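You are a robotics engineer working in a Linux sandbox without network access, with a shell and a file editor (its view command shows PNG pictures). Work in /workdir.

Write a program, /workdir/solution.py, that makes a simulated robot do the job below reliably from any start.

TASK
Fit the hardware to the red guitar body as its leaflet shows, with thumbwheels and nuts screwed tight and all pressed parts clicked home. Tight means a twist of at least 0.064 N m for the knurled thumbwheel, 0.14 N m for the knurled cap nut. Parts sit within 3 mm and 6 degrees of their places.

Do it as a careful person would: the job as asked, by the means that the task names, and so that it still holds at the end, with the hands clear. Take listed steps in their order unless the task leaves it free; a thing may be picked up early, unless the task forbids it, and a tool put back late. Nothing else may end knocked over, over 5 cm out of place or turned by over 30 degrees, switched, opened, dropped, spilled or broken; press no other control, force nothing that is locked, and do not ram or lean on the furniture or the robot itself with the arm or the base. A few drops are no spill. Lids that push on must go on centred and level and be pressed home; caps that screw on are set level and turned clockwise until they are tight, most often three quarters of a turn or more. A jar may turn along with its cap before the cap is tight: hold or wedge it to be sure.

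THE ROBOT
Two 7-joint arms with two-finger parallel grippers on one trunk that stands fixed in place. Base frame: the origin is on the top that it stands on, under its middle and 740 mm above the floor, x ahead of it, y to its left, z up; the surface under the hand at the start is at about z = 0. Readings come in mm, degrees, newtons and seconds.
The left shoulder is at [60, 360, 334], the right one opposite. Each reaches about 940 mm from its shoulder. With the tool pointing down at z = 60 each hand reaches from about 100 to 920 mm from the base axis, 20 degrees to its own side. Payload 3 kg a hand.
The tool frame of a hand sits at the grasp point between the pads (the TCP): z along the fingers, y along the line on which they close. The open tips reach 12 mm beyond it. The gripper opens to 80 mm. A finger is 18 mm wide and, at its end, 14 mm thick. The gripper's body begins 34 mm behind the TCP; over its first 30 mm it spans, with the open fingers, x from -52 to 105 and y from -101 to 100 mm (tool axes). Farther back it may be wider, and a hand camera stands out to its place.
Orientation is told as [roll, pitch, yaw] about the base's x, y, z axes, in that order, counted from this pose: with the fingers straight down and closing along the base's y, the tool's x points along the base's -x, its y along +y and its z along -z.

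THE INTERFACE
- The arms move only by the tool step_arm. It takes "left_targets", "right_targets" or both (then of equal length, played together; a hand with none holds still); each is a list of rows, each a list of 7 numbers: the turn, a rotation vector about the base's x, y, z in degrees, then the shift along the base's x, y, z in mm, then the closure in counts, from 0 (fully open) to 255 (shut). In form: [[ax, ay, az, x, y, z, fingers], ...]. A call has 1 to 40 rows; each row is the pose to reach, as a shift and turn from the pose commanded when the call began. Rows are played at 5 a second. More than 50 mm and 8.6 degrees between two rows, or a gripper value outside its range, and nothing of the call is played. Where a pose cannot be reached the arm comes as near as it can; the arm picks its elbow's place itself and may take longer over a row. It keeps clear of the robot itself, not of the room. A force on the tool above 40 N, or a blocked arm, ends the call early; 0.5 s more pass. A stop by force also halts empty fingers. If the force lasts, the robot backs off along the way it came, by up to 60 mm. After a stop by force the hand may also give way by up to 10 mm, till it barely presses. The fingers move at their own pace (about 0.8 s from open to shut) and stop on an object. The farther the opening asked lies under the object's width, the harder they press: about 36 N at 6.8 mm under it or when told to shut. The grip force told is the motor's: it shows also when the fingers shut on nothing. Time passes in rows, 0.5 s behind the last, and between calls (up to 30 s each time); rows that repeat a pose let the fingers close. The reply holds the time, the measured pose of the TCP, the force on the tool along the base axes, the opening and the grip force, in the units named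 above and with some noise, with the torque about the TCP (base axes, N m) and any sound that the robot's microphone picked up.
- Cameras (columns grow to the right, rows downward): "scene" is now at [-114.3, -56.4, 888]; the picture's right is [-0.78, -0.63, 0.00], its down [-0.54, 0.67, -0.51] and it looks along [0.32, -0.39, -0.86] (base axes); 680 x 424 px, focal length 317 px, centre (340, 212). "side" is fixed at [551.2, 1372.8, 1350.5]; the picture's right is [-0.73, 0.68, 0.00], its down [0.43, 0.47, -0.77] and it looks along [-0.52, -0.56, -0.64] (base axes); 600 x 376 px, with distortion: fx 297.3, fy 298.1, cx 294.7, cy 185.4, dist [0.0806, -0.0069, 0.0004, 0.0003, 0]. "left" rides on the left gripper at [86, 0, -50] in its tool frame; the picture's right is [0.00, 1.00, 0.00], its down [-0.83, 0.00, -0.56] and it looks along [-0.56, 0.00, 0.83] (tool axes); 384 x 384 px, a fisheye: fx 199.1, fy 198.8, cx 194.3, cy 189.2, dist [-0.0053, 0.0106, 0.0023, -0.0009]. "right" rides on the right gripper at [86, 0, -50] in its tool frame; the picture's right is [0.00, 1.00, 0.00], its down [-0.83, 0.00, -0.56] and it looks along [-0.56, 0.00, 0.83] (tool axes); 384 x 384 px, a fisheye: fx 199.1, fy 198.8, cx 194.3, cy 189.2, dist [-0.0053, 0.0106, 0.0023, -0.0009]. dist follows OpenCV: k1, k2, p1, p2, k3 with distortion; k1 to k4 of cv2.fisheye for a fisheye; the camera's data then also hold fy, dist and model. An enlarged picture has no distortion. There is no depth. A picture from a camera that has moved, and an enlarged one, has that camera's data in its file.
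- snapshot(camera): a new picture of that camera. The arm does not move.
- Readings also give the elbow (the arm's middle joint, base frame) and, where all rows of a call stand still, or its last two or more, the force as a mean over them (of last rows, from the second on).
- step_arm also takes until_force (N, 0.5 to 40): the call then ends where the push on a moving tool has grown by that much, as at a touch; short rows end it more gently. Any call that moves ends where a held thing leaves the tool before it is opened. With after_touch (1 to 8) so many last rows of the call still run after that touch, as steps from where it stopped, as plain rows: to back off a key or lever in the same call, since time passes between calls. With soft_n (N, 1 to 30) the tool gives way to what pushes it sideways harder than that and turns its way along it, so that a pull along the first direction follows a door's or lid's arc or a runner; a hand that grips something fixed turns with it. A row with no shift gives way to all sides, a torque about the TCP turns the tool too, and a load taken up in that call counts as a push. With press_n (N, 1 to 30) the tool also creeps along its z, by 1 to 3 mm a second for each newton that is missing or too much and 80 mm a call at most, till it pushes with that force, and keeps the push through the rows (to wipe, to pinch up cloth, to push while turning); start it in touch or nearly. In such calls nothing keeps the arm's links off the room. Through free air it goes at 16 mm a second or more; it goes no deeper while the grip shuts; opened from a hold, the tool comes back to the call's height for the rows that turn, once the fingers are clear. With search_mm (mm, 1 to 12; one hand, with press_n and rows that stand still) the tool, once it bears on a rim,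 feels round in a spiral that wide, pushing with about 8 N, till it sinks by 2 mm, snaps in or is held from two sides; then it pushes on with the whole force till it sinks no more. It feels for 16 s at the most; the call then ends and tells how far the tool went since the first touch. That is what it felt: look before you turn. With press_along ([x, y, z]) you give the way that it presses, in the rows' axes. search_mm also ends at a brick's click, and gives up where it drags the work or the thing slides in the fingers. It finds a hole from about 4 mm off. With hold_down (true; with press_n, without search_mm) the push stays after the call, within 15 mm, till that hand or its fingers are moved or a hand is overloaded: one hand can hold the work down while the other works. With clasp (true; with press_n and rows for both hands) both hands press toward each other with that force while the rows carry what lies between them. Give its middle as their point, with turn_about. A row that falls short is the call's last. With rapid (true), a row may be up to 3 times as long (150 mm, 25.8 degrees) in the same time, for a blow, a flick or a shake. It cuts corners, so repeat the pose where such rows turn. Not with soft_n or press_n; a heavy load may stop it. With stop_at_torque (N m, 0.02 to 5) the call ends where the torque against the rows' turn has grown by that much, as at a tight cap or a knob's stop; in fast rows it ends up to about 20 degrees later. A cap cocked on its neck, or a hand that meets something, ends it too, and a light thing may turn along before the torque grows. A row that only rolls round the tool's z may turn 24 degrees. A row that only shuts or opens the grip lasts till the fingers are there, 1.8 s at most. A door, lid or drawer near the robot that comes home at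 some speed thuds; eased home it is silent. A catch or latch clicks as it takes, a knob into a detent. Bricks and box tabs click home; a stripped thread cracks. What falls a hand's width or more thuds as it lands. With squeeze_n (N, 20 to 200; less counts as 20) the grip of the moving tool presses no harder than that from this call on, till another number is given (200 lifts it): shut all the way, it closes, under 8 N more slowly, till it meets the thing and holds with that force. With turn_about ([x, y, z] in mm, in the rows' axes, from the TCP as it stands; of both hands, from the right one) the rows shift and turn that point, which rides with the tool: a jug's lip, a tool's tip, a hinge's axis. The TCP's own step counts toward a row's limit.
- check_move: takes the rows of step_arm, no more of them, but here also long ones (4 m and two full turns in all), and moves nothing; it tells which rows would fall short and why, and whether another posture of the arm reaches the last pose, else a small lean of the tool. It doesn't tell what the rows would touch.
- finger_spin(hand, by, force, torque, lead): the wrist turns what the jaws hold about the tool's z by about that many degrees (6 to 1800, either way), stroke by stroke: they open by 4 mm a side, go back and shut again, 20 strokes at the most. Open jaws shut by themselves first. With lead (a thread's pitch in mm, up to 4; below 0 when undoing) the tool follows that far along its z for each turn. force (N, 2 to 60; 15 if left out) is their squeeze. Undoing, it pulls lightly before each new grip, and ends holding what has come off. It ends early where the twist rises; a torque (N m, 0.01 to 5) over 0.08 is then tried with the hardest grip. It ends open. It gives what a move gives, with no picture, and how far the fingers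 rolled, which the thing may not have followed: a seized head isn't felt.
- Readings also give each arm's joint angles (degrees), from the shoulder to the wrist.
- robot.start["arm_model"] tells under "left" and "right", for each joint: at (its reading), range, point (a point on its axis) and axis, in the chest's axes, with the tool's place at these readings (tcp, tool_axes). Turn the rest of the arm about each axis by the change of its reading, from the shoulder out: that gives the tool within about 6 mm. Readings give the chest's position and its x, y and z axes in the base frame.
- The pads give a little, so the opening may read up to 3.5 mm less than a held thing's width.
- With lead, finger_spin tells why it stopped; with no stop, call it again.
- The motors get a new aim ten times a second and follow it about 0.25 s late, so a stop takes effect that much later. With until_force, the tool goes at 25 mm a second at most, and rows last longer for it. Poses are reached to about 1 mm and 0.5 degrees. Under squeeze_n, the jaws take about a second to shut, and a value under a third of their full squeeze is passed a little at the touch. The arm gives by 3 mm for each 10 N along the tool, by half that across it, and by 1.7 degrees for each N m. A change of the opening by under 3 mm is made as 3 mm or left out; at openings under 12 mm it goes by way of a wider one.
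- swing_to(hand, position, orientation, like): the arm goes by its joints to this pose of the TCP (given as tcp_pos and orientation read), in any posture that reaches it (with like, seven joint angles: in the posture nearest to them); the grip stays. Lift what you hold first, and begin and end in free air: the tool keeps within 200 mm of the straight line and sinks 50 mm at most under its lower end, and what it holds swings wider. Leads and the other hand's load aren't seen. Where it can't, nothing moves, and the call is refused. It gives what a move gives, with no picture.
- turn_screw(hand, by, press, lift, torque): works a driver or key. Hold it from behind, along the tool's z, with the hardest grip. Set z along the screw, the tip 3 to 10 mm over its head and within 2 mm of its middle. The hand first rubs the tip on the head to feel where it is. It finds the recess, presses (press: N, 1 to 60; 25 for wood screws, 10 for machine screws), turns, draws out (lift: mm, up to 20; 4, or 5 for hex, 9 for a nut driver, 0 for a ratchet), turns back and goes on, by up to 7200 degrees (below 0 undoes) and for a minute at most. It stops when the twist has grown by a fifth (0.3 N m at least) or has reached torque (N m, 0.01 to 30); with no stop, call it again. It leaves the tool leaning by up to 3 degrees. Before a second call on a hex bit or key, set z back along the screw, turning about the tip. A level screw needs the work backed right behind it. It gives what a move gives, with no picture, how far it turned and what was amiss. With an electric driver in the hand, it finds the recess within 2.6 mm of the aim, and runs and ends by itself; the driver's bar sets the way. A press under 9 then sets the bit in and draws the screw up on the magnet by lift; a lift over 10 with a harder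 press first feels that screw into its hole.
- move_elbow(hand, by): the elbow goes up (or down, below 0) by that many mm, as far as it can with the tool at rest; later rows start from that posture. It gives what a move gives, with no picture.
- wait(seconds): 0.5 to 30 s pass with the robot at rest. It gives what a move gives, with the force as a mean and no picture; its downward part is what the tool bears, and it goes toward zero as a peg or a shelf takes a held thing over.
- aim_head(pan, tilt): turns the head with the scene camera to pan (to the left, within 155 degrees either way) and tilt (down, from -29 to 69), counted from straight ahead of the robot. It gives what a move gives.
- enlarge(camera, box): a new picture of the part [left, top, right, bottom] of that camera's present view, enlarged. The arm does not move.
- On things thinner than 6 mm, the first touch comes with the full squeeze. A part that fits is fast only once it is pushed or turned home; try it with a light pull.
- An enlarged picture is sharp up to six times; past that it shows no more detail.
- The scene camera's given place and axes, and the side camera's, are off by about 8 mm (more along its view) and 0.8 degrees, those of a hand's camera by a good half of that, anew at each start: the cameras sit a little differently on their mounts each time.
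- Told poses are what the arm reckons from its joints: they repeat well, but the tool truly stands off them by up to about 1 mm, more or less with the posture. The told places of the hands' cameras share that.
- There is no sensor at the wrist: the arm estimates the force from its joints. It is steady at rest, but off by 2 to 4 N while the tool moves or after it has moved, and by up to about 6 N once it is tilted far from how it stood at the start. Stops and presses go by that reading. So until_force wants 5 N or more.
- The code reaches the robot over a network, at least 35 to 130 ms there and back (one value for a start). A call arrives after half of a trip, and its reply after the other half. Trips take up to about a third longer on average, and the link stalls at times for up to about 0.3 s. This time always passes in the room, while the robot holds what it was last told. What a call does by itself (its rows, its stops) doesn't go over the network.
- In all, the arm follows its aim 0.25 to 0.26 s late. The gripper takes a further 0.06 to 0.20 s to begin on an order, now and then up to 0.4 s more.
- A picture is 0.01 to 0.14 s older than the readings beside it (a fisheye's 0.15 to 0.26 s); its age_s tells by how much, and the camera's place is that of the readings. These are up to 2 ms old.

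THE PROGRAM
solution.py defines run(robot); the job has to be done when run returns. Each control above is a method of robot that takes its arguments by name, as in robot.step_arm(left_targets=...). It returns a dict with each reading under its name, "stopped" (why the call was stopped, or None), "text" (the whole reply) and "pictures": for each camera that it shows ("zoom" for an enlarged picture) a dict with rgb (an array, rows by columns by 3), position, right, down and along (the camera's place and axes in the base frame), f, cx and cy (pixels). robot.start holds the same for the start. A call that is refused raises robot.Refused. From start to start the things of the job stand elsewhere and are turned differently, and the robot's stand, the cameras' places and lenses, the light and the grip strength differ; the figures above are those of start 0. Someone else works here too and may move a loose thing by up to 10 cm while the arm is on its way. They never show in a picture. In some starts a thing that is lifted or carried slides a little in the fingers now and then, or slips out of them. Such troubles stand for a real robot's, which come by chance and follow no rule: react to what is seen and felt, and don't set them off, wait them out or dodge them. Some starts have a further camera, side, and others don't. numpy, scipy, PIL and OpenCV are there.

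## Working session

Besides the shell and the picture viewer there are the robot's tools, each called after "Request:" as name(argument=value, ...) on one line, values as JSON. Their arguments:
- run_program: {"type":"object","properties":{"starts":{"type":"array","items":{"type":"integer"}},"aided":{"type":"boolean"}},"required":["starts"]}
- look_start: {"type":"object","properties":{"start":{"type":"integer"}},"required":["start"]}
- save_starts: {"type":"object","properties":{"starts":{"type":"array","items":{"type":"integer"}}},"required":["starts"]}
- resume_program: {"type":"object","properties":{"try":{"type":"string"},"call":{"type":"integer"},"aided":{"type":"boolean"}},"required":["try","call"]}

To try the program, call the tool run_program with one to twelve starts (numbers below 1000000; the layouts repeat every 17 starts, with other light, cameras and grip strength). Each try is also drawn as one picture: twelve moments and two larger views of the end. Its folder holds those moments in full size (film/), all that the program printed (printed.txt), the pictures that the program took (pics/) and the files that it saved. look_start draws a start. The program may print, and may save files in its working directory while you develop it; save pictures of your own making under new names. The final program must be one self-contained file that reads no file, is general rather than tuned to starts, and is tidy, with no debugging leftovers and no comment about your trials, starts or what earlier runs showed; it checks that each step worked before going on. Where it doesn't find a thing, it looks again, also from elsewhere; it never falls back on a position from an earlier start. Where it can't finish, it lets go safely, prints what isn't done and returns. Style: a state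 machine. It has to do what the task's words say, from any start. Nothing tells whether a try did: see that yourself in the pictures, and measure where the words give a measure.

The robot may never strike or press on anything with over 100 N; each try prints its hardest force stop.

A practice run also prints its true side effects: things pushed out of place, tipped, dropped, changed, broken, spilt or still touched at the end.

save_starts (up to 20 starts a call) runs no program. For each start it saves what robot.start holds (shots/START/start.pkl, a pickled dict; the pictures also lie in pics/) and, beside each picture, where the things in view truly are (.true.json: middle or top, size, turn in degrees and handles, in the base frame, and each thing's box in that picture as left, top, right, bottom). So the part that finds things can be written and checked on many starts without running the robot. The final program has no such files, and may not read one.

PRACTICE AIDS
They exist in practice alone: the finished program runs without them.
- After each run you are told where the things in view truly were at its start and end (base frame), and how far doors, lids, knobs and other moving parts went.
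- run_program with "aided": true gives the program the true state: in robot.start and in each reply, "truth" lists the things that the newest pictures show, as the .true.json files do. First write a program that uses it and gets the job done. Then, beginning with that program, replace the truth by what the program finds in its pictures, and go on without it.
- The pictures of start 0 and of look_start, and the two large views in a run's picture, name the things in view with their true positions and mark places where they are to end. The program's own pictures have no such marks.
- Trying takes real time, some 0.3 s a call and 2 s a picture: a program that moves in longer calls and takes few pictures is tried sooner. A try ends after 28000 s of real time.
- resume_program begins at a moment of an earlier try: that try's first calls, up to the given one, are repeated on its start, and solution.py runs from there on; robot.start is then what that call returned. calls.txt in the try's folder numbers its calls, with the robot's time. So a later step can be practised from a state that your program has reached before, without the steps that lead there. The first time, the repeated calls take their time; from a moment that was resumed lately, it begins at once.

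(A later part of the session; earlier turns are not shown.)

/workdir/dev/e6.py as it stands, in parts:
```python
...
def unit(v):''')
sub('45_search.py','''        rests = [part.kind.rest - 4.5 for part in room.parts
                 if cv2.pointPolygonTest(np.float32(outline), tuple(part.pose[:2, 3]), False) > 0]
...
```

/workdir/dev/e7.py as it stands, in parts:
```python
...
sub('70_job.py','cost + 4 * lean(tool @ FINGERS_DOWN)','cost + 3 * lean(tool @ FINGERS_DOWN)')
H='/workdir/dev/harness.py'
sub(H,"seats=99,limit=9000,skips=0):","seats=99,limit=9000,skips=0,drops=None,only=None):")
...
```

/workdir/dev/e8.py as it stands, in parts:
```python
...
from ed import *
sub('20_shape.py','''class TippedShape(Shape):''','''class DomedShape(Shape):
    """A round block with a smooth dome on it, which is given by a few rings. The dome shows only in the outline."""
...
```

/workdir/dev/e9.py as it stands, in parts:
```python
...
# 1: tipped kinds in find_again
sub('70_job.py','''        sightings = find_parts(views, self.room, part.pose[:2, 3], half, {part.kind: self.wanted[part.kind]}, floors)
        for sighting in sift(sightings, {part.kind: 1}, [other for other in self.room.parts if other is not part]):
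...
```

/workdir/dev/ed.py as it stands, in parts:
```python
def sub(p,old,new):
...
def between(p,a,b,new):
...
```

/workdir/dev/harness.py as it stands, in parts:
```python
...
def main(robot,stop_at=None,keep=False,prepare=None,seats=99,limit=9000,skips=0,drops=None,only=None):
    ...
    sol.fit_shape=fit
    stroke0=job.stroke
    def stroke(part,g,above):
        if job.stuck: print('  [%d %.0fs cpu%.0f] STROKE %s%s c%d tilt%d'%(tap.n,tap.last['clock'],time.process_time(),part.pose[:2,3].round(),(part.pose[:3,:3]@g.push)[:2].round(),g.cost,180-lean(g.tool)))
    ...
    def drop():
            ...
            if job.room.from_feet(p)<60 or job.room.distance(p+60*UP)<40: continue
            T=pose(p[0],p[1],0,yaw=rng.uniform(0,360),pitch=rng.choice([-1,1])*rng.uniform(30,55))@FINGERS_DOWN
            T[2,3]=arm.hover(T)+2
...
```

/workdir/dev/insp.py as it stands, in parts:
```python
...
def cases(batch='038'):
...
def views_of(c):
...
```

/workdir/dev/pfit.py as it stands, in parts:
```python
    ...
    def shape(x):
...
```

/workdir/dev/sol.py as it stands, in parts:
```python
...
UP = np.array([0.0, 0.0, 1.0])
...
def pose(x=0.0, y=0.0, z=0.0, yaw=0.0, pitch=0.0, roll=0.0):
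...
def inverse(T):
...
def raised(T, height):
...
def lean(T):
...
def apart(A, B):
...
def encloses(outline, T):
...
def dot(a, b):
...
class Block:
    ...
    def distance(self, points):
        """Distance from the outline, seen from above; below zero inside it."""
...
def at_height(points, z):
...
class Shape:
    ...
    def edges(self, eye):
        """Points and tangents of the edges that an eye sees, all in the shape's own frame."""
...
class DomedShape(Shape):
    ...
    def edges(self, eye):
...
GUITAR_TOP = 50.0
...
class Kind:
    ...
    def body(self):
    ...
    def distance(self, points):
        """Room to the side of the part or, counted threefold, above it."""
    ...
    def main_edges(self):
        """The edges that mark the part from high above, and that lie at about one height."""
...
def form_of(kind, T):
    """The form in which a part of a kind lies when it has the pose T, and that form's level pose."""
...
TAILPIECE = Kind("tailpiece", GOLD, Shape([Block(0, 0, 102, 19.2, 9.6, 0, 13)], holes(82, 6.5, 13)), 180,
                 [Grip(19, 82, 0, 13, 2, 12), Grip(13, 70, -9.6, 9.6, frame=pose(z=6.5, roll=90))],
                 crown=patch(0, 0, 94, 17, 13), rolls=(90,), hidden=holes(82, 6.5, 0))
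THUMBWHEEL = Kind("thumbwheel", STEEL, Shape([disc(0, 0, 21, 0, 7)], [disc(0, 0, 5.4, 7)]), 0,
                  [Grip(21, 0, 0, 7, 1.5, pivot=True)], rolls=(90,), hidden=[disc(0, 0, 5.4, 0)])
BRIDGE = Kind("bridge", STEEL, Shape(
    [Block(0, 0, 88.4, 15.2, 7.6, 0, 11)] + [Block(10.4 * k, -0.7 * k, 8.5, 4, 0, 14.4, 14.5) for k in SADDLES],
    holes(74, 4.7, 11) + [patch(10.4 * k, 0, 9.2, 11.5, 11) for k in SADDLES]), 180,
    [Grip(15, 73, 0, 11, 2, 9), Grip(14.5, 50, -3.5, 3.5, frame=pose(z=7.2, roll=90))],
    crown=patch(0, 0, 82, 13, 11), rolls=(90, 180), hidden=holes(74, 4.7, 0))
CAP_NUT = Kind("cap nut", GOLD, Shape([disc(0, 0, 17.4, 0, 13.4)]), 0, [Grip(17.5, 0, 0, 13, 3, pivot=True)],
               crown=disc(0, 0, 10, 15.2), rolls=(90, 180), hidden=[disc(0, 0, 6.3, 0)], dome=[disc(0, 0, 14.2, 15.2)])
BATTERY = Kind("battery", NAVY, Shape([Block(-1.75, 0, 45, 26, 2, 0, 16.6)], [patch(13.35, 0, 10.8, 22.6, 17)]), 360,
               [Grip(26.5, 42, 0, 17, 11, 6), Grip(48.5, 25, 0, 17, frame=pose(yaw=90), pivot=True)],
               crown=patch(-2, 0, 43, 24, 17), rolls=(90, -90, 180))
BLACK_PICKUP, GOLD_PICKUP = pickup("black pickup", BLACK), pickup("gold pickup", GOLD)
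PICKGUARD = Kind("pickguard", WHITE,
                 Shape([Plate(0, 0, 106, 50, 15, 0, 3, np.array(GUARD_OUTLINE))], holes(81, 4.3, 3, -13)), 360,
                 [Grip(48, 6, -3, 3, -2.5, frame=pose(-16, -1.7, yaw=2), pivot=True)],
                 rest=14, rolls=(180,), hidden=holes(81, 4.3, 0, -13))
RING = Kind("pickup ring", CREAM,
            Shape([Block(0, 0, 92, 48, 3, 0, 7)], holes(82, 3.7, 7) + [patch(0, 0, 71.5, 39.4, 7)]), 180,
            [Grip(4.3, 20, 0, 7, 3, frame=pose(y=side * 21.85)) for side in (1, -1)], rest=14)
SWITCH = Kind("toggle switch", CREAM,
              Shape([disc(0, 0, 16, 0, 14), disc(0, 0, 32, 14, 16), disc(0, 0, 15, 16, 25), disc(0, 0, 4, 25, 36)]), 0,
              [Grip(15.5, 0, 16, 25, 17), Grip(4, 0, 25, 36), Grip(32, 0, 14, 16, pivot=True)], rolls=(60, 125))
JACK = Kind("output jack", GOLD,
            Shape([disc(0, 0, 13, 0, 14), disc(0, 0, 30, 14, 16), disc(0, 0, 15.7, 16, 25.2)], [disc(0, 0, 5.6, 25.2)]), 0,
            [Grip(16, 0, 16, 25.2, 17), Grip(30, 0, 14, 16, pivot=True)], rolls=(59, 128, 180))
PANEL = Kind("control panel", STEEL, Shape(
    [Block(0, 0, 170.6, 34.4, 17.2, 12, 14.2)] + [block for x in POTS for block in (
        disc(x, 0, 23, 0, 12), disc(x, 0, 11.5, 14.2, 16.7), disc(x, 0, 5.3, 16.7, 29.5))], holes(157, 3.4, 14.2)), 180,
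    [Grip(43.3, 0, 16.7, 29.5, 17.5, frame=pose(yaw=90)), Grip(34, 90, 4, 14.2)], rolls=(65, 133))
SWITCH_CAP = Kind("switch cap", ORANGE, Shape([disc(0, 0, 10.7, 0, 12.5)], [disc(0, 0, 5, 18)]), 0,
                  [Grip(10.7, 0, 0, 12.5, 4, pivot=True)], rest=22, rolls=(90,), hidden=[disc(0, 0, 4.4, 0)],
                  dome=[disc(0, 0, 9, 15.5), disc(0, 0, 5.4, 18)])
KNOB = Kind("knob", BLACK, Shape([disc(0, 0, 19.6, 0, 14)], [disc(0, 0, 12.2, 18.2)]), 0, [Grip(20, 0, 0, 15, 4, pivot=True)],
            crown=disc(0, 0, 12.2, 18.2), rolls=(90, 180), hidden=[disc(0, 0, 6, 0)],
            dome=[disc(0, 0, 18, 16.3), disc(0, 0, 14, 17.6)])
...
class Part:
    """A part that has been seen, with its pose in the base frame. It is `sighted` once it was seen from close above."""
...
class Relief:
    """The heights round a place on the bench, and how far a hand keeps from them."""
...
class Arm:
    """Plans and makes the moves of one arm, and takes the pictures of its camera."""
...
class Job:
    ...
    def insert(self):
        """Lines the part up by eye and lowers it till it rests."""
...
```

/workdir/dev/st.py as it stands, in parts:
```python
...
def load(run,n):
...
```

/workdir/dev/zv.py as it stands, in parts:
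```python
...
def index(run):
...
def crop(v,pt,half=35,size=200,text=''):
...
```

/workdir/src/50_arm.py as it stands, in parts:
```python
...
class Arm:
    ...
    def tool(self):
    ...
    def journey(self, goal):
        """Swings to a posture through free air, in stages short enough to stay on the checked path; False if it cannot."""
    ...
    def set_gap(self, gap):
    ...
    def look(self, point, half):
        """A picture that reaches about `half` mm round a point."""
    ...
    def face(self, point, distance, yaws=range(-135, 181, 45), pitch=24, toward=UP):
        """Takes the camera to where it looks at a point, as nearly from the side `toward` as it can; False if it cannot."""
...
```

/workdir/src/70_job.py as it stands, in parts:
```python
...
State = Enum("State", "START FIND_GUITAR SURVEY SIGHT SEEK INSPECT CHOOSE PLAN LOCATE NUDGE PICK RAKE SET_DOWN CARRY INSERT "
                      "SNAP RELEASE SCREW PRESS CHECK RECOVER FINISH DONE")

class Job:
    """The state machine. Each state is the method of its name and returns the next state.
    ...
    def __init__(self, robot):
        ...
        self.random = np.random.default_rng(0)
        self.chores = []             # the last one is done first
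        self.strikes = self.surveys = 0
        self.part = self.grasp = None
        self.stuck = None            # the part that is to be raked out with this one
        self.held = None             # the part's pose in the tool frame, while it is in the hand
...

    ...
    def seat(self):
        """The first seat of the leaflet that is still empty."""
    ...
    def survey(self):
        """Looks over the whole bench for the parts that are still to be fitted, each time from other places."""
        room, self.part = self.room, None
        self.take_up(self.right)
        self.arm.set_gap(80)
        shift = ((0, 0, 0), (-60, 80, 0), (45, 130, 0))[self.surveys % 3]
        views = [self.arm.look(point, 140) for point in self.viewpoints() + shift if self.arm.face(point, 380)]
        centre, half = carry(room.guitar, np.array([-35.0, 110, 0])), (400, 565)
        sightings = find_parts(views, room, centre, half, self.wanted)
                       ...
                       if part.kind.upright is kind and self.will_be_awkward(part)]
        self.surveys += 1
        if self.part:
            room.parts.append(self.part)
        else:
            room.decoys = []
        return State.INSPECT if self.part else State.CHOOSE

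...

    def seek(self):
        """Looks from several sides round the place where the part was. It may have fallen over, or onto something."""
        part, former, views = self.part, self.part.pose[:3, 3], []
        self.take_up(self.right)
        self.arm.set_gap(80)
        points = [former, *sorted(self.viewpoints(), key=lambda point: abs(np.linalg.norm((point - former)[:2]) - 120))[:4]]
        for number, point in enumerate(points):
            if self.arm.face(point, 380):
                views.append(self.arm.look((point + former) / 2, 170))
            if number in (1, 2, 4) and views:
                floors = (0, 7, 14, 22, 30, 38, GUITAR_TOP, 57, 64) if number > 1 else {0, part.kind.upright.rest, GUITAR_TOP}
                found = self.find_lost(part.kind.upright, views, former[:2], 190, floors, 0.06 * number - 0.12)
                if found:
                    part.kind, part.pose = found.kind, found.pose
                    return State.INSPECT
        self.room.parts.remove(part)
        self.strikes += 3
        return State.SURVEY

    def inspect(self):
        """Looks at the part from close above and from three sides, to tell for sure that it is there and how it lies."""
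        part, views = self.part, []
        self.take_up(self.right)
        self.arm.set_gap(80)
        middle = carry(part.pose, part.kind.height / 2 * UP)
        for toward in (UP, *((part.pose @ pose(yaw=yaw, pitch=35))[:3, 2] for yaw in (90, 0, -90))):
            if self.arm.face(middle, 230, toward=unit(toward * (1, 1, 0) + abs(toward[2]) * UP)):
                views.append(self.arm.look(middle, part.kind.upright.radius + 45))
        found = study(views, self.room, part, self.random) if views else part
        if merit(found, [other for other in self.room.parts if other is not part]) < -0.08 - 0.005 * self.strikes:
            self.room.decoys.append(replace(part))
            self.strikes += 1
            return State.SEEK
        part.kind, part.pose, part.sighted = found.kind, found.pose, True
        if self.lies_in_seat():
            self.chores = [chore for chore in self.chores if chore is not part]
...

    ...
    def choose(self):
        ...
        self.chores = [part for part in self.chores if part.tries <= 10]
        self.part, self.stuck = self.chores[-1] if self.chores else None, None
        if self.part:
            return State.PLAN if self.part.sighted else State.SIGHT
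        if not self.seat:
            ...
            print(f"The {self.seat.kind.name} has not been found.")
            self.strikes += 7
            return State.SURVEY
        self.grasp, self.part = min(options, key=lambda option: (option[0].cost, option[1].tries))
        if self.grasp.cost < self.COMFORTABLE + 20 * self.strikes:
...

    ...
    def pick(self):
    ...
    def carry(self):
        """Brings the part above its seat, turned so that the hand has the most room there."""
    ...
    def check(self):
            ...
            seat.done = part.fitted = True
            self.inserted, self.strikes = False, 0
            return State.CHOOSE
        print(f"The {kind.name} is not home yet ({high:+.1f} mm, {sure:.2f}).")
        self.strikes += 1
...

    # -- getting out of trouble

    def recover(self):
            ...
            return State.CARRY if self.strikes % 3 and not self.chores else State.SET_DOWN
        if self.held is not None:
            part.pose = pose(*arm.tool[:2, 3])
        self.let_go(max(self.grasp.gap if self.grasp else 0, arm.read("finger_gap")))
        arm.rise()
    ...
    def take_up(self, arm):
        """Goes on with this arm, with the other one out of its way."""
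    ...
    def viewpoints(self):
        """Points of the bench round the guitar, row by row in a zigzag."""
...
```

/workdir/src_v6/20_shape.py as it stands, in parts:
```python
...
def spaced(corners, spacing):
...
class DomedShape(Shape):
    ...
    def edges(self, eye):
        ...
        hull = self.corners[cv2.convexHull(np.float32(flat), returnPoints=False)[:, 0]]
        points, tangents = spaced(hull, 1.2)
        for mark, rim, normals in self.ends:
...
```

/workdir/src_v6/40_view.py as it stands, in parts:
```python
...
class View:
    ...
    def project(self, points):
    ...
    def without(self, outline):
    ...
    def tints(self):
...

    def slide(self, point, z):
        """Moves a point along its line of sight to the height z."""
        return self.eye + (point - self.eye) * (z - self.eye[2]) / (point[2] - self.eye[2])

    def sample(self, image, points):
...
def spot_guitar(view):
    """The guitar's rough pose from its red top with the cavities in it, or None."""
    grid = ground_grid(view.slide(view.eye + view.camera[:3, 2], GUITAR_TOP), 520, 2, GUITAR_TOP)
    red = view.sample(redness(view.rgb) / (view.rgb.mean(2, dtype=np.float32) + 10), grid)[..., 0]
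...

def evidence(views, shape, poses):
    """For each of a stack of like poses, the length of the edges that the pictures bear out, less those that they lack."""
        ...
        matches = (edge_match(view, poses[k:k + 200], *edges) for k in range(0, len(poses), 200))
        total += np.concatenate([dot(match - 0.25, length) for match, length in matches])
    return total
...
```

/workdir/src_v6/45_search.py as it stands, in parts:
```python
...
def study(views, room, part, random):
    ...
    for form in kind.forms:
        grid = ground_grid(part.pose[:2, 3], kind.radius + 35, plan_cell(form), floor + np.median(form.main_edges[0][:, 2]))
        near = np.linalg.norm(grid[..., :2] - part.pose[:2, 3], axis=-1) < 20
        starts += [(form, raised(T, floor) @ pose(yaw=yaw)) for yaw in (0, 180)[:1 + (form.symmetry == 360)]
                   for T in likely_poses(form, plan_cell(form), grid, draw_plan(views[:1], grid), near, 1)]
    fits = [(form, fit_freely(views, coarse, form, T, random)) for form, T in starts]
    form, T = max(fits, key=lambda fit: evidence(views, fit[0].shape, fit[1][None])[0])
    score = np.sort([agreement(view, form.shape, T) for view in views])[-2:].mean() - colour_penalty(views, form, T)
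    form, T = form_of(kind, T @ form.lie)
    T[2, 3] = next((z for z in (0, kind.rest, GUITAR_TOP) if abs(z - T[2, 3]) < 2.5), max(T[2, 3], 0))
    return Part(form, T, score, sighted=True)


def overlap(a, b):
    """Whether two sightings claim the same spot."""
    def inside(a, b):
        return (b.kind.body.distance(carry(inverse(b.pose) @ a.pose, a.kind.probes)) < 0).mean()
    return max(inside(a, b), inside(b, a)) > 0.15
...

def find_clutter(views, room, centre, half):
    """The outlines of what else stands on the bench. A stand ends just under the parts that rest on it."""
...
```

```bash
cd /workdir && cat > dev/e10.py <<'E'
from ed import *
sub('45_search.py','''def find_clutter(views, room, centre, half):''','''class Overview:
    """A picture round a point that can be taken again from the same posture, to see what has changed since."""

    def __init__(self, arm, point, half):
        self.posture, self.point, self.half, self.room = arm.arrival, point, half, arm.room
        self.view, self.parts = arm.look(point, half), [replace(part) for part in arm.room.parts]
        self.over_guitar = encloses(self.room.guitar_outline, pose(*point))

    def novelty(self, view):
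        """Where a later view shows something else, other than the bare mat."""
        before, corners = copy.copy(self.view), ground_grid(self.point[:2], 100, 200, self.point[2]).reshape(-1, 3)
        warp = cv2.getPerspectiveTransform(np.float32(before.project(corners)), np.float32(view.project(corners)))
        tones, shown = (cv2.warpPerspective(image, warp, view.open.shape) for image in (before.tones, before.open))
        change = np.maximum(view.tones - cv2.dilate(tones, None), cv2.erode(tones, None) - view.tones).max(2)
        shown &= view.open if self.over_guitar else view.without(self.room.guitar_outline).open
        return (change > 0.1) * (np.linalg.norm(view.tints[..., 1:], axis=2) > 0.09) * cv2.erode(shown, None, iterations=3)

    def leads(self, view, lost):
        """Guesses at where a lost part lies, one for each new thing in a later view, scored by its size and colour."""
        def moved(parts, others):
            return [part for part in parts if not any(np.abs(part.pose - other.pose).max() < 2 for other in others)]

        kind, now, scale = lost.kind.upright, [part for part in self.room.parts if part is not lost], view.scale(self.point)
        new = self.novelty(view) & ~silhouettes(view, moved(now, self.parts))
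        new = cv2.morphologyEx(new, cv2.MORPH_OPEN, np.ones((2, 2)))
        vacated = silhouettes(view, [part for part in moved(self.parts, now) if part.kind.upright is not kind])
        count, labels = cv2.connectedComponents(cv2.dilate(new, None, iterations=4))
        for pixels in (np.argwhere((labels == label) & (new > 0))[:, ::-1] for label in range(1, count)):
            if len(pixels) > 20 * scale ** 2:
                middle, sides, _ = cv2.minAreaRect(pixels)
                rays = view.at_heights(pixels[::1 + len(pixels) // 150], np.arange(90, -1, -1.0) + kind.height / 2)
                free = Relief(self.room, rays[0, -1], lost, cell=1).distance(rays - kind.height / 2 * UP)
                floor = np.percentile(90 - np.argmax(free <= 0, 1), 70)
                size = min(1, len(pixels) / scale ** 2 / (0.3 * kind.body.length * min(kind.body.width, 2 * kind.height)))
                size *= min(1, (2 * max(kind.radius, 0.6 * kind.height) + 12) * scale / max(sides)) ** 2
                colour = np.exp(-np.percentile(colour_miss(pick(view.tints, pixels), kind.colour), 30) ** 2 / 8)
                score = size * (0.4 + 0.6 * colour) * (1 - 0.6 * pick(vacated, pixels).mean())
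                yield Part(kind, pose(*view.at_heights([middle], [floor + kind.height / 2])[0, 0, :2], floor), score)


def silhouettes(view, parts):
    """The pixels that parts cover, with a margin."""
    mask = np.zeros_like(view.open)
    for part in parts:
        pixels = np.round(view.project(carry(part.pose, part.kind.shape.corners)).clip(-1e4, 1e4)).astype(np.int32)
        cv2.fillConvexPoly(mask, cv2.convexHull(pixels), 1)
    return cv2.dilate(mask, None, iterations=4)


def find_clutter(views, room, centre, half):''')
sub('40_view.py','''    def slide(self, point, z):
        """Moves a point along its line of sight to the height z."""
        return self.eye + (point - self.eye) * (z - self.eye[2]) / (point[2] - self.eye[2])
''','''    def at_heights(self, pixels, heights):
        """The points that lie on each pixel's line of sight at each of the heights."""
        rays = at_height((pixels - self.centre) / self.f, 1) @ self.camera[:3, :3].T
        return self.eye + rays[:, None] * (np.array(heights)[:, None] - self.eye[2]) / rays[:, None, 2:]
''')
sub('40_view.py','view.slide(view.eye + view.camera[:3, 2], GUITAR_TOP)','view.at_heights([view.centre], [GUITAR_TOP])[0, 0]')
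sub('70_job.py','''        self.chores = []             # the last one is done first
''','''        self.chores = []             # the last one is done first
        self.overviews = []
        self.search = None           # for a lost part: the overviews that are still to be taken again, and the leads
''')
sub('70_job.py','''        views = [self.arm.look(point, 140) for point in self.viewpoints() + shift if self.arm.face(point, 380)]
''','''        overviews = [Overview(self.arm, point, 140) for point in self.viewpoints() + shift if self.arm.face(point, 380)]
        views = [copy.copy(overview.view) for overview in overviews]
''')
sub('70_job.py','''        self.surveys += 1
        if self.part:
''','''        for overview in overviews:
            overview.parts = [replace(part) for part in room.parts]
        self.overviews = self.overviews or overviews + [
            Overview(self.arm, point, 165) for point in carry(room.guitar, np.array([(0.0, 100, 0), (0, -75, 0)]))
            if self.arm.face(point, 380)]
        self.surveys += 1
        if self.part:
''')
between('70_job.py','    def seek(self):','    def inspect(self):','''    def seek(self):
        """Takes the overviews again, from the place where the part was outward, till something new in them may be the part."""
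        part = self.part
        self.take_up(self.right)
        self.arm.set_gap(80)
        self.search = self.search or (sorted(self.overviews, key=lambda overview: apart(pose(*overview.point), part.pose)
                                             - 60 * overview.over_guitar), [replace(part, score=min(part.score, 0.5))])
        untaken, leads = self.search

        def promise(lead):
            return lead.score * 0.6 ** sum(apart(lead.pose, place) < 8 for place, _ in self.room.tried[-6:-1])

        while True:
            leads[:] = [lead for lead in leads if all(apart(lead.pose, decoy.pose) > 8 for decoy in self.room.decoys)]
            best = max(leads, key=promise, default=None)
            if best and promise(best) > max(0.15, 0.7 - 0.06 * (len(self.overviews) - len(untaken))):
                part.kind, part.pose = best.kind, best.pose
                return State.INSPECT
            if not untaken:
                break
            overview = untaken.pop(0)
            if self.arm.journey(overview.posture):
                leads += overview.leads(self.arm.look(overview.point, overview.half), part)
        self.room.parts.remove(part)
        self.search, self.room.decoys = None, []
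        self.strikes += 3
        return State.SURVEY

''')
sub('70_job.py','''        if merit(found, [other for other in self.room.parts if other is not part]) < -0.08 - 0.005 * self.strikes:
''','''        if merit(found, [other for other in self.room.parts if other is not part]) < -0.16 - 0.005 * self.strikes:
''')
sub('70_job.py','''        part.kind, part.pose, part.sighted = found.kind, found.pose, True
''','''        part.kind, part.pose, part.score, part.sighted = found.kind, found.pose, found.score, True
        self.search, self.room.decoys = None, []
''')
sub('70_job.py','''            part.pose = pose(*arm.tool[:2, 3])
''','''            part.pose, part.score = pose(*arm.tool[:2, 3]), 0
''')
sub('70_job.py','''            self.inserted, self.strikes = False, 0
            return State.CHOOSE
''','''            self.inserted, self.strikes = False, 0
            return State.REVIEW if self.seat else State.FINISH
''')
sub('70_job.py','''    # -- getting out of trouble
''','''    def review(self):
        """Renews the overviews of the guitar that show the part that has just been fitted."""
        place, self.part = self.part.pose, None
        for number, overview in enumerate(self.overviews):
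            if overview.over_guitar and apart(pose(*overview.point), place) < 150 and self.arm.journey(overview.posture):
                self.overviews[number] = Overview(self.arm, overview.point, overview.half)
        return State.CHOOSE

    # -- getting out of trouble
''')
sub('70_job.py','PRESS CHECK RECOVER','PRESS CHECK REVIEW RECOVER')
E
cd dev && python3 e10.py && cd .. && python3 dev/build.py && grep -n "slide(" src/*.py; grep -n "decoys" src/*.py
```

```text
src/70_job.py:281:            if not (arm.face(place, 250, pitch=0) and self.follow_slide()
src/70_job.py:312:        self.follow_slide()
src/70_job.py:347:        if not self.follow_slide():
src/70_job.py:654:    def follow_slide(self):
src/30_room.py:16:        self.decoys = []         # sightings that turned out to be something else
src/70_job.py:112:            room.decoys = []
src/70_job.py:139:            leads[:] = [lead for lead in leads if all(apart(lead.pose, decoy.pose) > 8 for decoy in self.room.decoys)]
src/70_job.py:150:        self.search, self.room.decoys = None, []
src/70_job.py:165:            self.room.decoys.append(replace(part))
src/70_job.py:169:        self.search, self.room.decoys = None, []
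src/70_job.py:537:        known = [other for other in self.room.parts if other is not self.part] + self.room.decoys
```

```bash
cd /workdir && cat > dev/e11.py <<'E'
from ed import *
sub('70_job.py','''        self.room.parts.remove(part)
        self.search, self.room.decoys = None, []
''','''        self.room.parts.remove(part)
''')
sub('70_job.py','''        self.search, self.room.decoys = None, []
''','')
sub('70_job.py','''        self.part, self.stuck = self.chores[-1] if self.chores else None, None
''','''        self.part, self.stuck = self.chores[-1] if self.chores else None, None
        self.search, self.room.decoys = None, []
''')
sub('70_job.py','''        room, self.part = self.room, None
''','''        room, self.part, self.search = self.room, None, None
''')
sub('70_job.py','''            room.parts.append(self.part)
        else:
            room.decoys = []
''','''            room.parts.append(self.part)
''')
sub('70_job.py','''            self.strikes += 7
            return State.SURVEY
''','''            self.part = Part(self.seat.kind, self.room.guitar)
            self.room.parts.append(self.part)
            self.strikes += 5
            return State.SEEK
''')
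sub('70_job.py','''        if self.held is not None:
            part.pose, part.score''','''        if self.held is not None and apart(arm.tool, part.pose) > part.kind.radius + 30:
            part.pose, part.score''')
sub('45_search.py','''kind.radius + 35, plan_cell(form)''','''1.5 * kind.radius + 32, plan_cell(form)''')
sub('45_search.py','''axis=-1) < 20
''','''axis=-1) < 15 + 0.5 * kind.radius
''')
E
cd dev && python3 e11.py && cd .. && python3 dev/build.py && cat > dev/t45.py <<'E'
# study() on the INSPECT cases
import os; os.environ['OMP_NUM_THREADS']='1'; os.environ['OPENBLAS_NUM_THREADS']='1'
from insp import *
import multiprocessing as mp,time
cv2.setNumThreads(1)
FALSE=set([*range(7),23,40,43,*range(54,59),65,66,*range(69,74),75]); LAB={19:90,20:90,21:0,22:90,24:90,25:0,42:0,45:0,46:0,68:90,74:0}
cs=cases()
def setup(i):
    c=cs[i]; job=load(c['run'],c['n']); part=job.part; kind=part.kind.upright
    p=Part(kind,pose(*part.pose[:3,3]))
    return c,job,p,[o for o in job.room.parts if o is not part]
def one(i):
    c,job,p,known=setup(i); t=time.process_time()
    f=study(views_of(c),job.room,p,np.random.default_rng(1))
    lab='F' if i in FALSE else LAB.get(i,None if c['truth'] is None else c['truth'][4])
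    mid=carry(f.pose@f.kind.lie,f.kind.upright.height/2*UP)
    return i,c['kind'],lab,lean(f.kind.lie),f.score,merit(f,known),None if c['truth'] is None else (mid-c['truth'][:3]).round(),time.process_time()-t
if __name__=='__main__':
    ids=[int(a) for a in sys.argv[1:]] or range(len(cs))
    with mp.Pool(2) as pool: rs=pool.map(one,ids,1)
    for r in sorted(rs,key=lambda r:(r[2]=='F',r[1])):
        print('%d %s %s>%.0f m%.2f%s'%(r[0],r[1].split()[-1][:5],r[2] if isinstance(r[2],str) or r[2] is None else int(r[2]),r[3],r[5],'' if r[6] is None or np.abs(r[6]).max()<3.5 else r[6]),end=' | ')
    print('cpu',np.mean([r[-1] for r in rs]))
E
time python3 dev/t45.py
```

```text
8 batte 90>90 m0.38 | 9 batte 0>0 m0.49 | 29 batte 180>4 m0.25 | 30 batte 180>0 m0.23 | 31 batte 90>90 m0.37 | 32 batte 0>0 m0.07[  0. -10.  -0.] | 60 batte 0>0 m0.47 | 35 picku 161>161 m0.18 | 36 picku 90>90 m0.41 | 37 picku 0>0 m0.56 | 44 bridg 0>0 m0.43 | 64 bridg 0>0 m0.44 | 19 nut 90>161 m0.06 | 20 nut 90>90 m0.41 | 21 nut 0>180 m0.40 | 22 nut 90>90 m0.46 | 24 nut 90>90 m0.38 | 25 nut 0>180 m0.39 | 42 nut 0>180 m0.31 | 45 nut 0>180 m0.33 | 46 nut 0>180 m0.42 | 68 nut 90>90 m0.26 | 18 panel 0>0 m0.42 | 49 panel 67>65 m0.21 | 81 picku 0>4 m0.42 | 52 knob 0>0 m0.51 | 53 knob 87>90 m-0.02 | 76 knob 90>90 m0.45 | 77 knob 90>90 m0.38 | 78 knob 0>0 m0.59 | 80 knob 0>0 m0.43 | 47 jack 59>59 m0.07 | 79 jack 59>59 m0.33 | 38 pickg 180>180 m0.83 | 39 pickg 180>180 m0.81 | 50 pickg 22>21 m0.37 | 51 pickg 0>0 m0.36 | 10 ring 45>45 m0.65 | 33 ring 0>0 m0.54 | 61 ring 180>0 m0.63 | 11 cap 90>90 m0.51 | 12 cap 90>90 m0.54 | 13 cap 90>90 m0.52 | 14 cap 90>90 m0.50 | 15 cap 88>90 m0.54 | 16 cap 90>90 m0.53 | 17 cap 0>0 m0.48 | 34 cap 90>90 m0.39 | 62 cap 90>90 m0.49 | 63 cap 90>90 m0.50 | 7 tailp 180>0 m0.50 |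 41 tailp 0>0 m0.44 | 48 tailp 0>0 m0.53 | 59 tailp 0>0 m0.47 | 67 tailp 0>0 m0.51 | 74 thumb 0>0 m0.38 | 26 switc 127>125 m0.25 | 27 switc 61>60 m0.22 | 28 switc 0>0 m0.40 | 23 nut F>90 m0.10 | 43 nut F>0 m-0.80 | 65 nut F>151 m-0.37 | 66 nut F>59 m0.05 | 69 nut F>0 m-0.69 | 70 nut F>51 m-0.18 | 71 nut F>77 m-0.56 | 72 nut F>0 m-0.40 | 73 nut F>180 m-0.34 | 0 knob F>180 m-0.26 | 1 knob F>180 m-0.33 | 2 knob F>90 m-0.12 | 3 knob F>79 m-0.12 | 4 knob F>90 m0.12 | 5 knob F>170 m-0.24 | 6 knob F>104 m0.03 | 54 knob F>90 m-0.05 | 55 knob F>90 m-0.22 | 56 knob F>61 m-0.28 | 57 knob F>90 m0.03 | 58 knob F>90 m-0.09 | 75 knob F>105 m-0.09 | 40 thumb F>90 m-0.06 | cpu 1.5443774960243908
real	1m5.082s
user	2m4.570s
sys	0m2.871s
```

```bash
cd /workdir && cat > dev/t46.py <<'E'
from t45 import *
rows=[]
for i in map(int,sys.argv[1:]):
    c,job,p,known=setup(i); vs=views_of(c)
    f=study(vs,job.room,p,np.random.default_rng(1)); mid=carry(f.pose,f.kind.height/2*UP); half=f.kind.upright.radius+8
    ims=[crop(v,mid,half,130,str(i)) for v in vs]
    for v in vs[:2]:
        im=crop(v,mid,half,130); cc=v.project(mid); s=65/(half*v.scale(mid))
        for q in (v.project(carry(f.pose,f.kind.shape.edges(carry(inverse(f.pose),v.eye))[0]))-cc)*s+65:
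            if 0<=q[0]<130 and 0<=q[1]<130: im[int(q[1]),int(q[0])]=(255,0,255)
        ims.append(im)
    rows.append(np.hstack(ims+[np.zeros((130,130,3),np.uint8)]*(6-len(ims))))
cv2.imwrite('/workdir/pics/t46.png',np.vstack(rows))
E
python3 dev/t46.py 21 42 19 20 29 30 60 53
```

```text
(no output)
```

View /workdir/pics/t46.png

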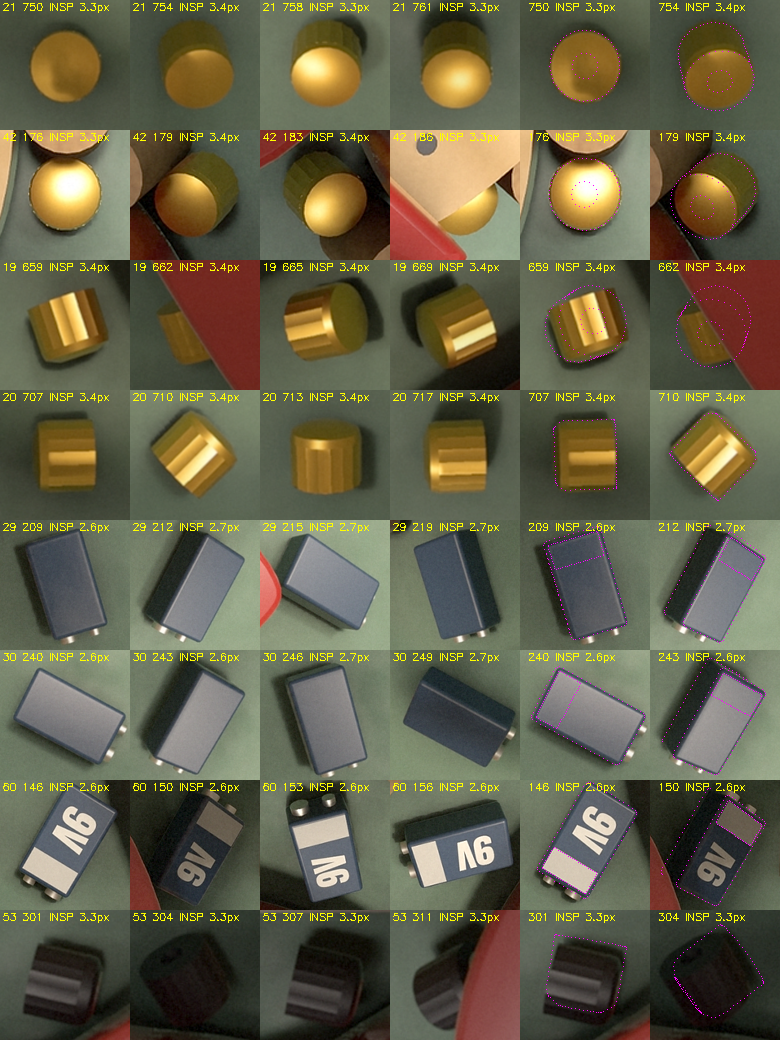

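```bash
cd /workdir && cat > dev/e12.py <<'E'
from ed import *
sub('20_shape.py','spaced(hull, 1.2)','spaced(hull, max(1, self.blocks[0].width / 12))')
sub('40_view.py','def evidence(views, shape, poses):','def evidence(views, shape, poses, expected=0.25):')
sub('40_view.py','dot(match - 0.25, length)','dot(match - expected, length)')
between('45_search.py','    fits = [(form, fit_freely','def overlap','''    fits = [(form, fit_freely(views, coarse, form, T, random)) for form, T in starts]
    weights = [evidence(views, form.shape, T[None], EXP)[0] for form, T in fits]
    resting = [form_of(kind, T @ form.lie)[0] in kind.forms for form, T in fits]
    form, T = fits[np.argmax(weights + REST * np.abs(weights) * resting)]
    score = np.sort([agreement(view, form.shape, T) for view in views])[-2:].mean() - colour_penalty(views, form, T)
    form, T = form_of(kind, T @ form.lie)
    T[2, 3] = next((z for z in (0, kind.rest, GUITAR_TOP) if abs(z - T[2, 3]) < 2.5), max(T[2, 3], 0))
    return Part(form, T, score, sighted=True)


import os; EXP=float(os.environ.get('EXP',0.45)); REST=0.15
''')
E
cd dev && python3 e12.py && cd .. && python3 dev/build.py && cat > dev/t45b.py <<'E'
from t45 import *
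ids=[i for i in range(len(cs)) if i not in FALSE]
with mp.Pool(2) as pool: rs=pool.map(one,ids,1)
print('min merit',sorted(round(r[5],2) for r in rs)[:5])
for r in rs:
    if r[2] is None or abs(r[2]-r[3])>8 or r[6] is not None and np.abs(r[6]).max()>3.5: print('%d %s %s>%.0f m%.2f %s'%(r[0],r[1],r[2],r[3],r[5],r[6]),end=' | ')
print()
E
for e in 0.3 0.5; do EXP=$e python3 dev/t45b.py; done
```

```text
min merit [np.float64(-0.03), np.float64(0.07), np.float64(0.07), np.float64(0.11), np.float64(0.16)]
7 tailpiece 180.0>0 m0.50 [-1. -0. -0.] | 19 cap nut 90>19 m0.11 None | 32 battery 0.0>0 m0.07 [  0. -10.  -0.] | 53 knob 87.0>90 m-0.03 [ 4. -2. -0.] | 61 pickup ring 180.0>0 m0.63 [-0.  0. -0.] | 
min merit [np.float64(-0.03), np.float64(0.07), np.float64(0.11), np.float64(0.12), np.float64(0.16)]
7 tailpiece 180.0>0 m0.50 [-1. -0. -0.] | 19 cap nut 90>19 m0.11 None | 32 battery 0.0>180 m0.12 [ -0. -12.  -0.] | 53 knob 87.0>90 m-0.03 [ 4. -2. -0.] | 61 pickup ring 180.0>0 m0.63 [-0.  0. -0.] | 
```

```bash
cd /workdir && EXP=0.4 python3 dev/t46.py 32 19 53 47 && python3 - <<'E'
import sys; sys.path.insert(0,'/workdir/dev')
from t45 import *
for i in (32,19,53):
    c,job,p,k=setup(i); print(c,p.pose[:3,3],lean(job.part.kind.lie))
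E
```

```text
{'run': '038_start310', 'n': 331, 'kind': 'battery', 'p': array([ 576., -765.,    8.]), 'lie': 0.0, 'ok': True, 'truth': array([ 577., -766.,    9.,   91.,    0.])} [ 579.8  -766.82    0.  ] 26.500286834658564
{'run': '038_start309', 'n': 655, 'kind': 'cap nut', 'p': array([ 311., -594.,   10.]), 'lie': 161.0, 'ok': True, 'truth': None} [ 309.99 -594.05    0.  ] 180.0
{'run': '038_start316', 'n': 296, 'kind': 'knob', 'p': array([ 518., -290.,    9.]), 'lie': 180.0, 'ok': False, 'truth': array([ 515., -288.,   10.,  -20.,   87.])} [ 518.31 -290.33    0.  ] 180.0
```

View /workdir/pics/t46.png

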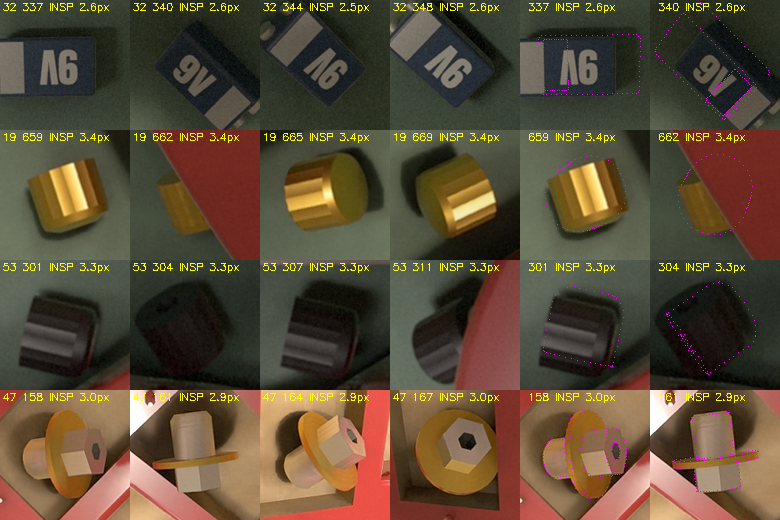

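```bash
cd /workdir && cat > dev/e13.py <<'E'
from ed import *
between('45_search.py','''    for form in kind.forms:
        grid''','    fits = [(form, fit_freely','''    cell = float(np.clip(round(kind.radius / 18, 1), 1, 3))
    for form in kind.forms:
        grid = ground_grid(part.pose[:2, 3], 1.5 * kind.radius + 32, cell, floor + np.median(form.main_edges[0][:, 2]))
        near = np.linalg.norm(grid[..., :2] - part.pose[:2, 3], axis=-1) < 15 + 0.5 * kind.radius
        yaws = range(0, form.symmetry or 1, 90 if abs(form.body.length - form.body.width) < 8 else 180)
        starts += [(form, raised(T, floor) @ pose(yaw=yaw))
                   for T in likely_poses(form, cell, grid, draw_plan(views[:1], grid), near, 2) for yaw in yaws]
''')
E
cd dev && python3 e13.py && cd .. && python3 dev/build.py && time EXP=0.4 python3 dev/t45b.py
```

```text
min merit [np.float64(0.13), np.float64(0.17), np.float64(0.17), np.float64(0.18), np.float64(0.19)]
7 tailpiece 180.0>0 m0.50 [-1. -0. -0.] | 61 pickup ring 180.0>0 m0.63 [-0.  0. -0.] | 
real	1m30.761s
user	2m55.147s
sys	0m4.516s
```

```bash
cd /workdir && cat > dev/e14.py <<'E'
from ed import *
sub('45_search.py','''import os; EXP=float(os.environ.get('EXP',0.45)); REST=0.15
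''','')
sub('45_search.py','T[None], EXP)','T[None], expected=0.4)')
sub('45_search.py','REST * np.abs','0.15 * np.abs')
sub('70_job.py','< -0.16 - 0.005 * self.strikes','< -0.02 - 0.008 * self.strikes')
H='/workdir/dev/harness.py'
sub(H,'''    stroke0=job.stroke
''','''    look0=sol.Arm.look
    def look(self,*a):
        v=look0(self,*a); v.n=tap.n; return v
    sol.Arm.look=look
    leads0=sol.Overview.leads
    def leads(self,view,lost):
        out=list(leads0(self,view,lost)); print('     leads #%d/%d'%(self.view.n,view.n),' '.join('%s%.2f'%(l.pose[:3,3].round(),l.score) for l in out))
        pickle.dump(dict(a=self.view.n,b=view.n,point=self.point,half=self.half,parts=self.parts),open('l%04d.pkl'%view.n,'wb'))
        return out
    sol.Overview.leads=leads
    stroke0=job.stroke
''')
sub(H,"pitch=rng.choice([-1,1])*rng.uniform(30,55))","pitch=rng.choice([-1,1])*rng.uniform(10,55))")
E
cd dev && python3 e14.py && cd .. && python3 dev/build.py && cat > solution.py <<'E'
import sys; sys.path.insert(0,'/workdir/dev')
from harness import *
Job.PATIENCE=14
ALL=[KNOB,JACK,TAILPIECE,BATTERY,RING,SWITCH_CAP,PANEL,CAP_NUT,SWITCH,BRIDGE,BLACK_PICKUP,PICKGUARD,THUMBWHEEL,GOLD_PICKUP]
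ORDER=[408,409,411,413]
def run(robot):
    k=ORDER.index(N); drops=[ALL[(5*k+j)%14] for j in range(12)]
    main(robot,limit=500,drops=drops,only=lambda p: False,seats=0)
E
cat dev/dl.sh
```

```text
#!/bin/bash
# log of drop tests
python3 - "$@" <<'P'
import sys,re
for d in sys.argv[1:]:
    print('\n=====',d,end='')
    for l in open('/workdir/runs/%s/log.txt'%d):
        l=re.sub(r' +',' ',l.rstrip().replace('. ',' ').replace('.]',']')).replace('[ ','[')
        m=re.match(r' \[(\d+) (\d+)s cpu\d+\] (\w+) ?(.*)',l)
        if m:
            n,t,s,x=m.groups()
            if s=='LOCATE': print(' L@%s %s'%(n,re.sub(r' q\[.*','',x).replace(' at ','').replace(' right','').replace(' relay','').split()[-0 if 0 else 0][:0]+re.sub(r' q\[.*','',x).replace(' at ','').replace(' right','').replace(' relay','').replace('pickup','pu').replace('control ','').replace('toggle ','').replace('output ','')),end='')
            elif s=='STROKE': print(' stroke@%s%s'%(n,x),end='')
            elif s in('SEEK','SURVEY','NUDGE','PRESS','FINISH','INSPECT','RAKE'): print(' %s@%s'%(s[:4],n),end='')
            elif s=='SET_DOWN': print(' SD@%s'%n,end='')
        elif l.startswith('Traceback'): print('\n  CRASH'); break
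        elif l.startswith(' #') or l.startswith(' stock') or 'lies tipped' in l or 'SET_DOWN' in l and 'slipped' in l and last=='DROP': pass
        elif l.startswith('INSPECTED'):
            m=re.match(r'INSPECTED .*?(\[.*?\]) yaw(\S+) lie(\S+) -> (\w+) \|(.*)',l); p=[float(v) for v in m[1][1:-1].split()]
            ts=re.findall(r'\[(-?\d+), (-?\d+), (-?\d+)\] y(\S+) t(\d+)',m[5]); ts.sort(key=lambda t:(int(t[0])-p[0])**2+(int(t[1])-p[1])**2)
            print('\n      => %s y%s lie%s %s| %s '%(m[1],m[2],m[3],'' if m[4]=='CHOOSE' else m[4],'[%s %s %s] y%s t%s'%ts[0] if ts else '?'),end='')
        elif l.startswith('TEST'): print('\n'+l,end='')
        else: print(' <<%s>>'%re.sub(r'; the commanded.*|stopped (in row \d+ )?\(\w+ hand\): | guitar=False| tilt\d+$','',l)[:110],end='')
        last=l[:4]
P
```

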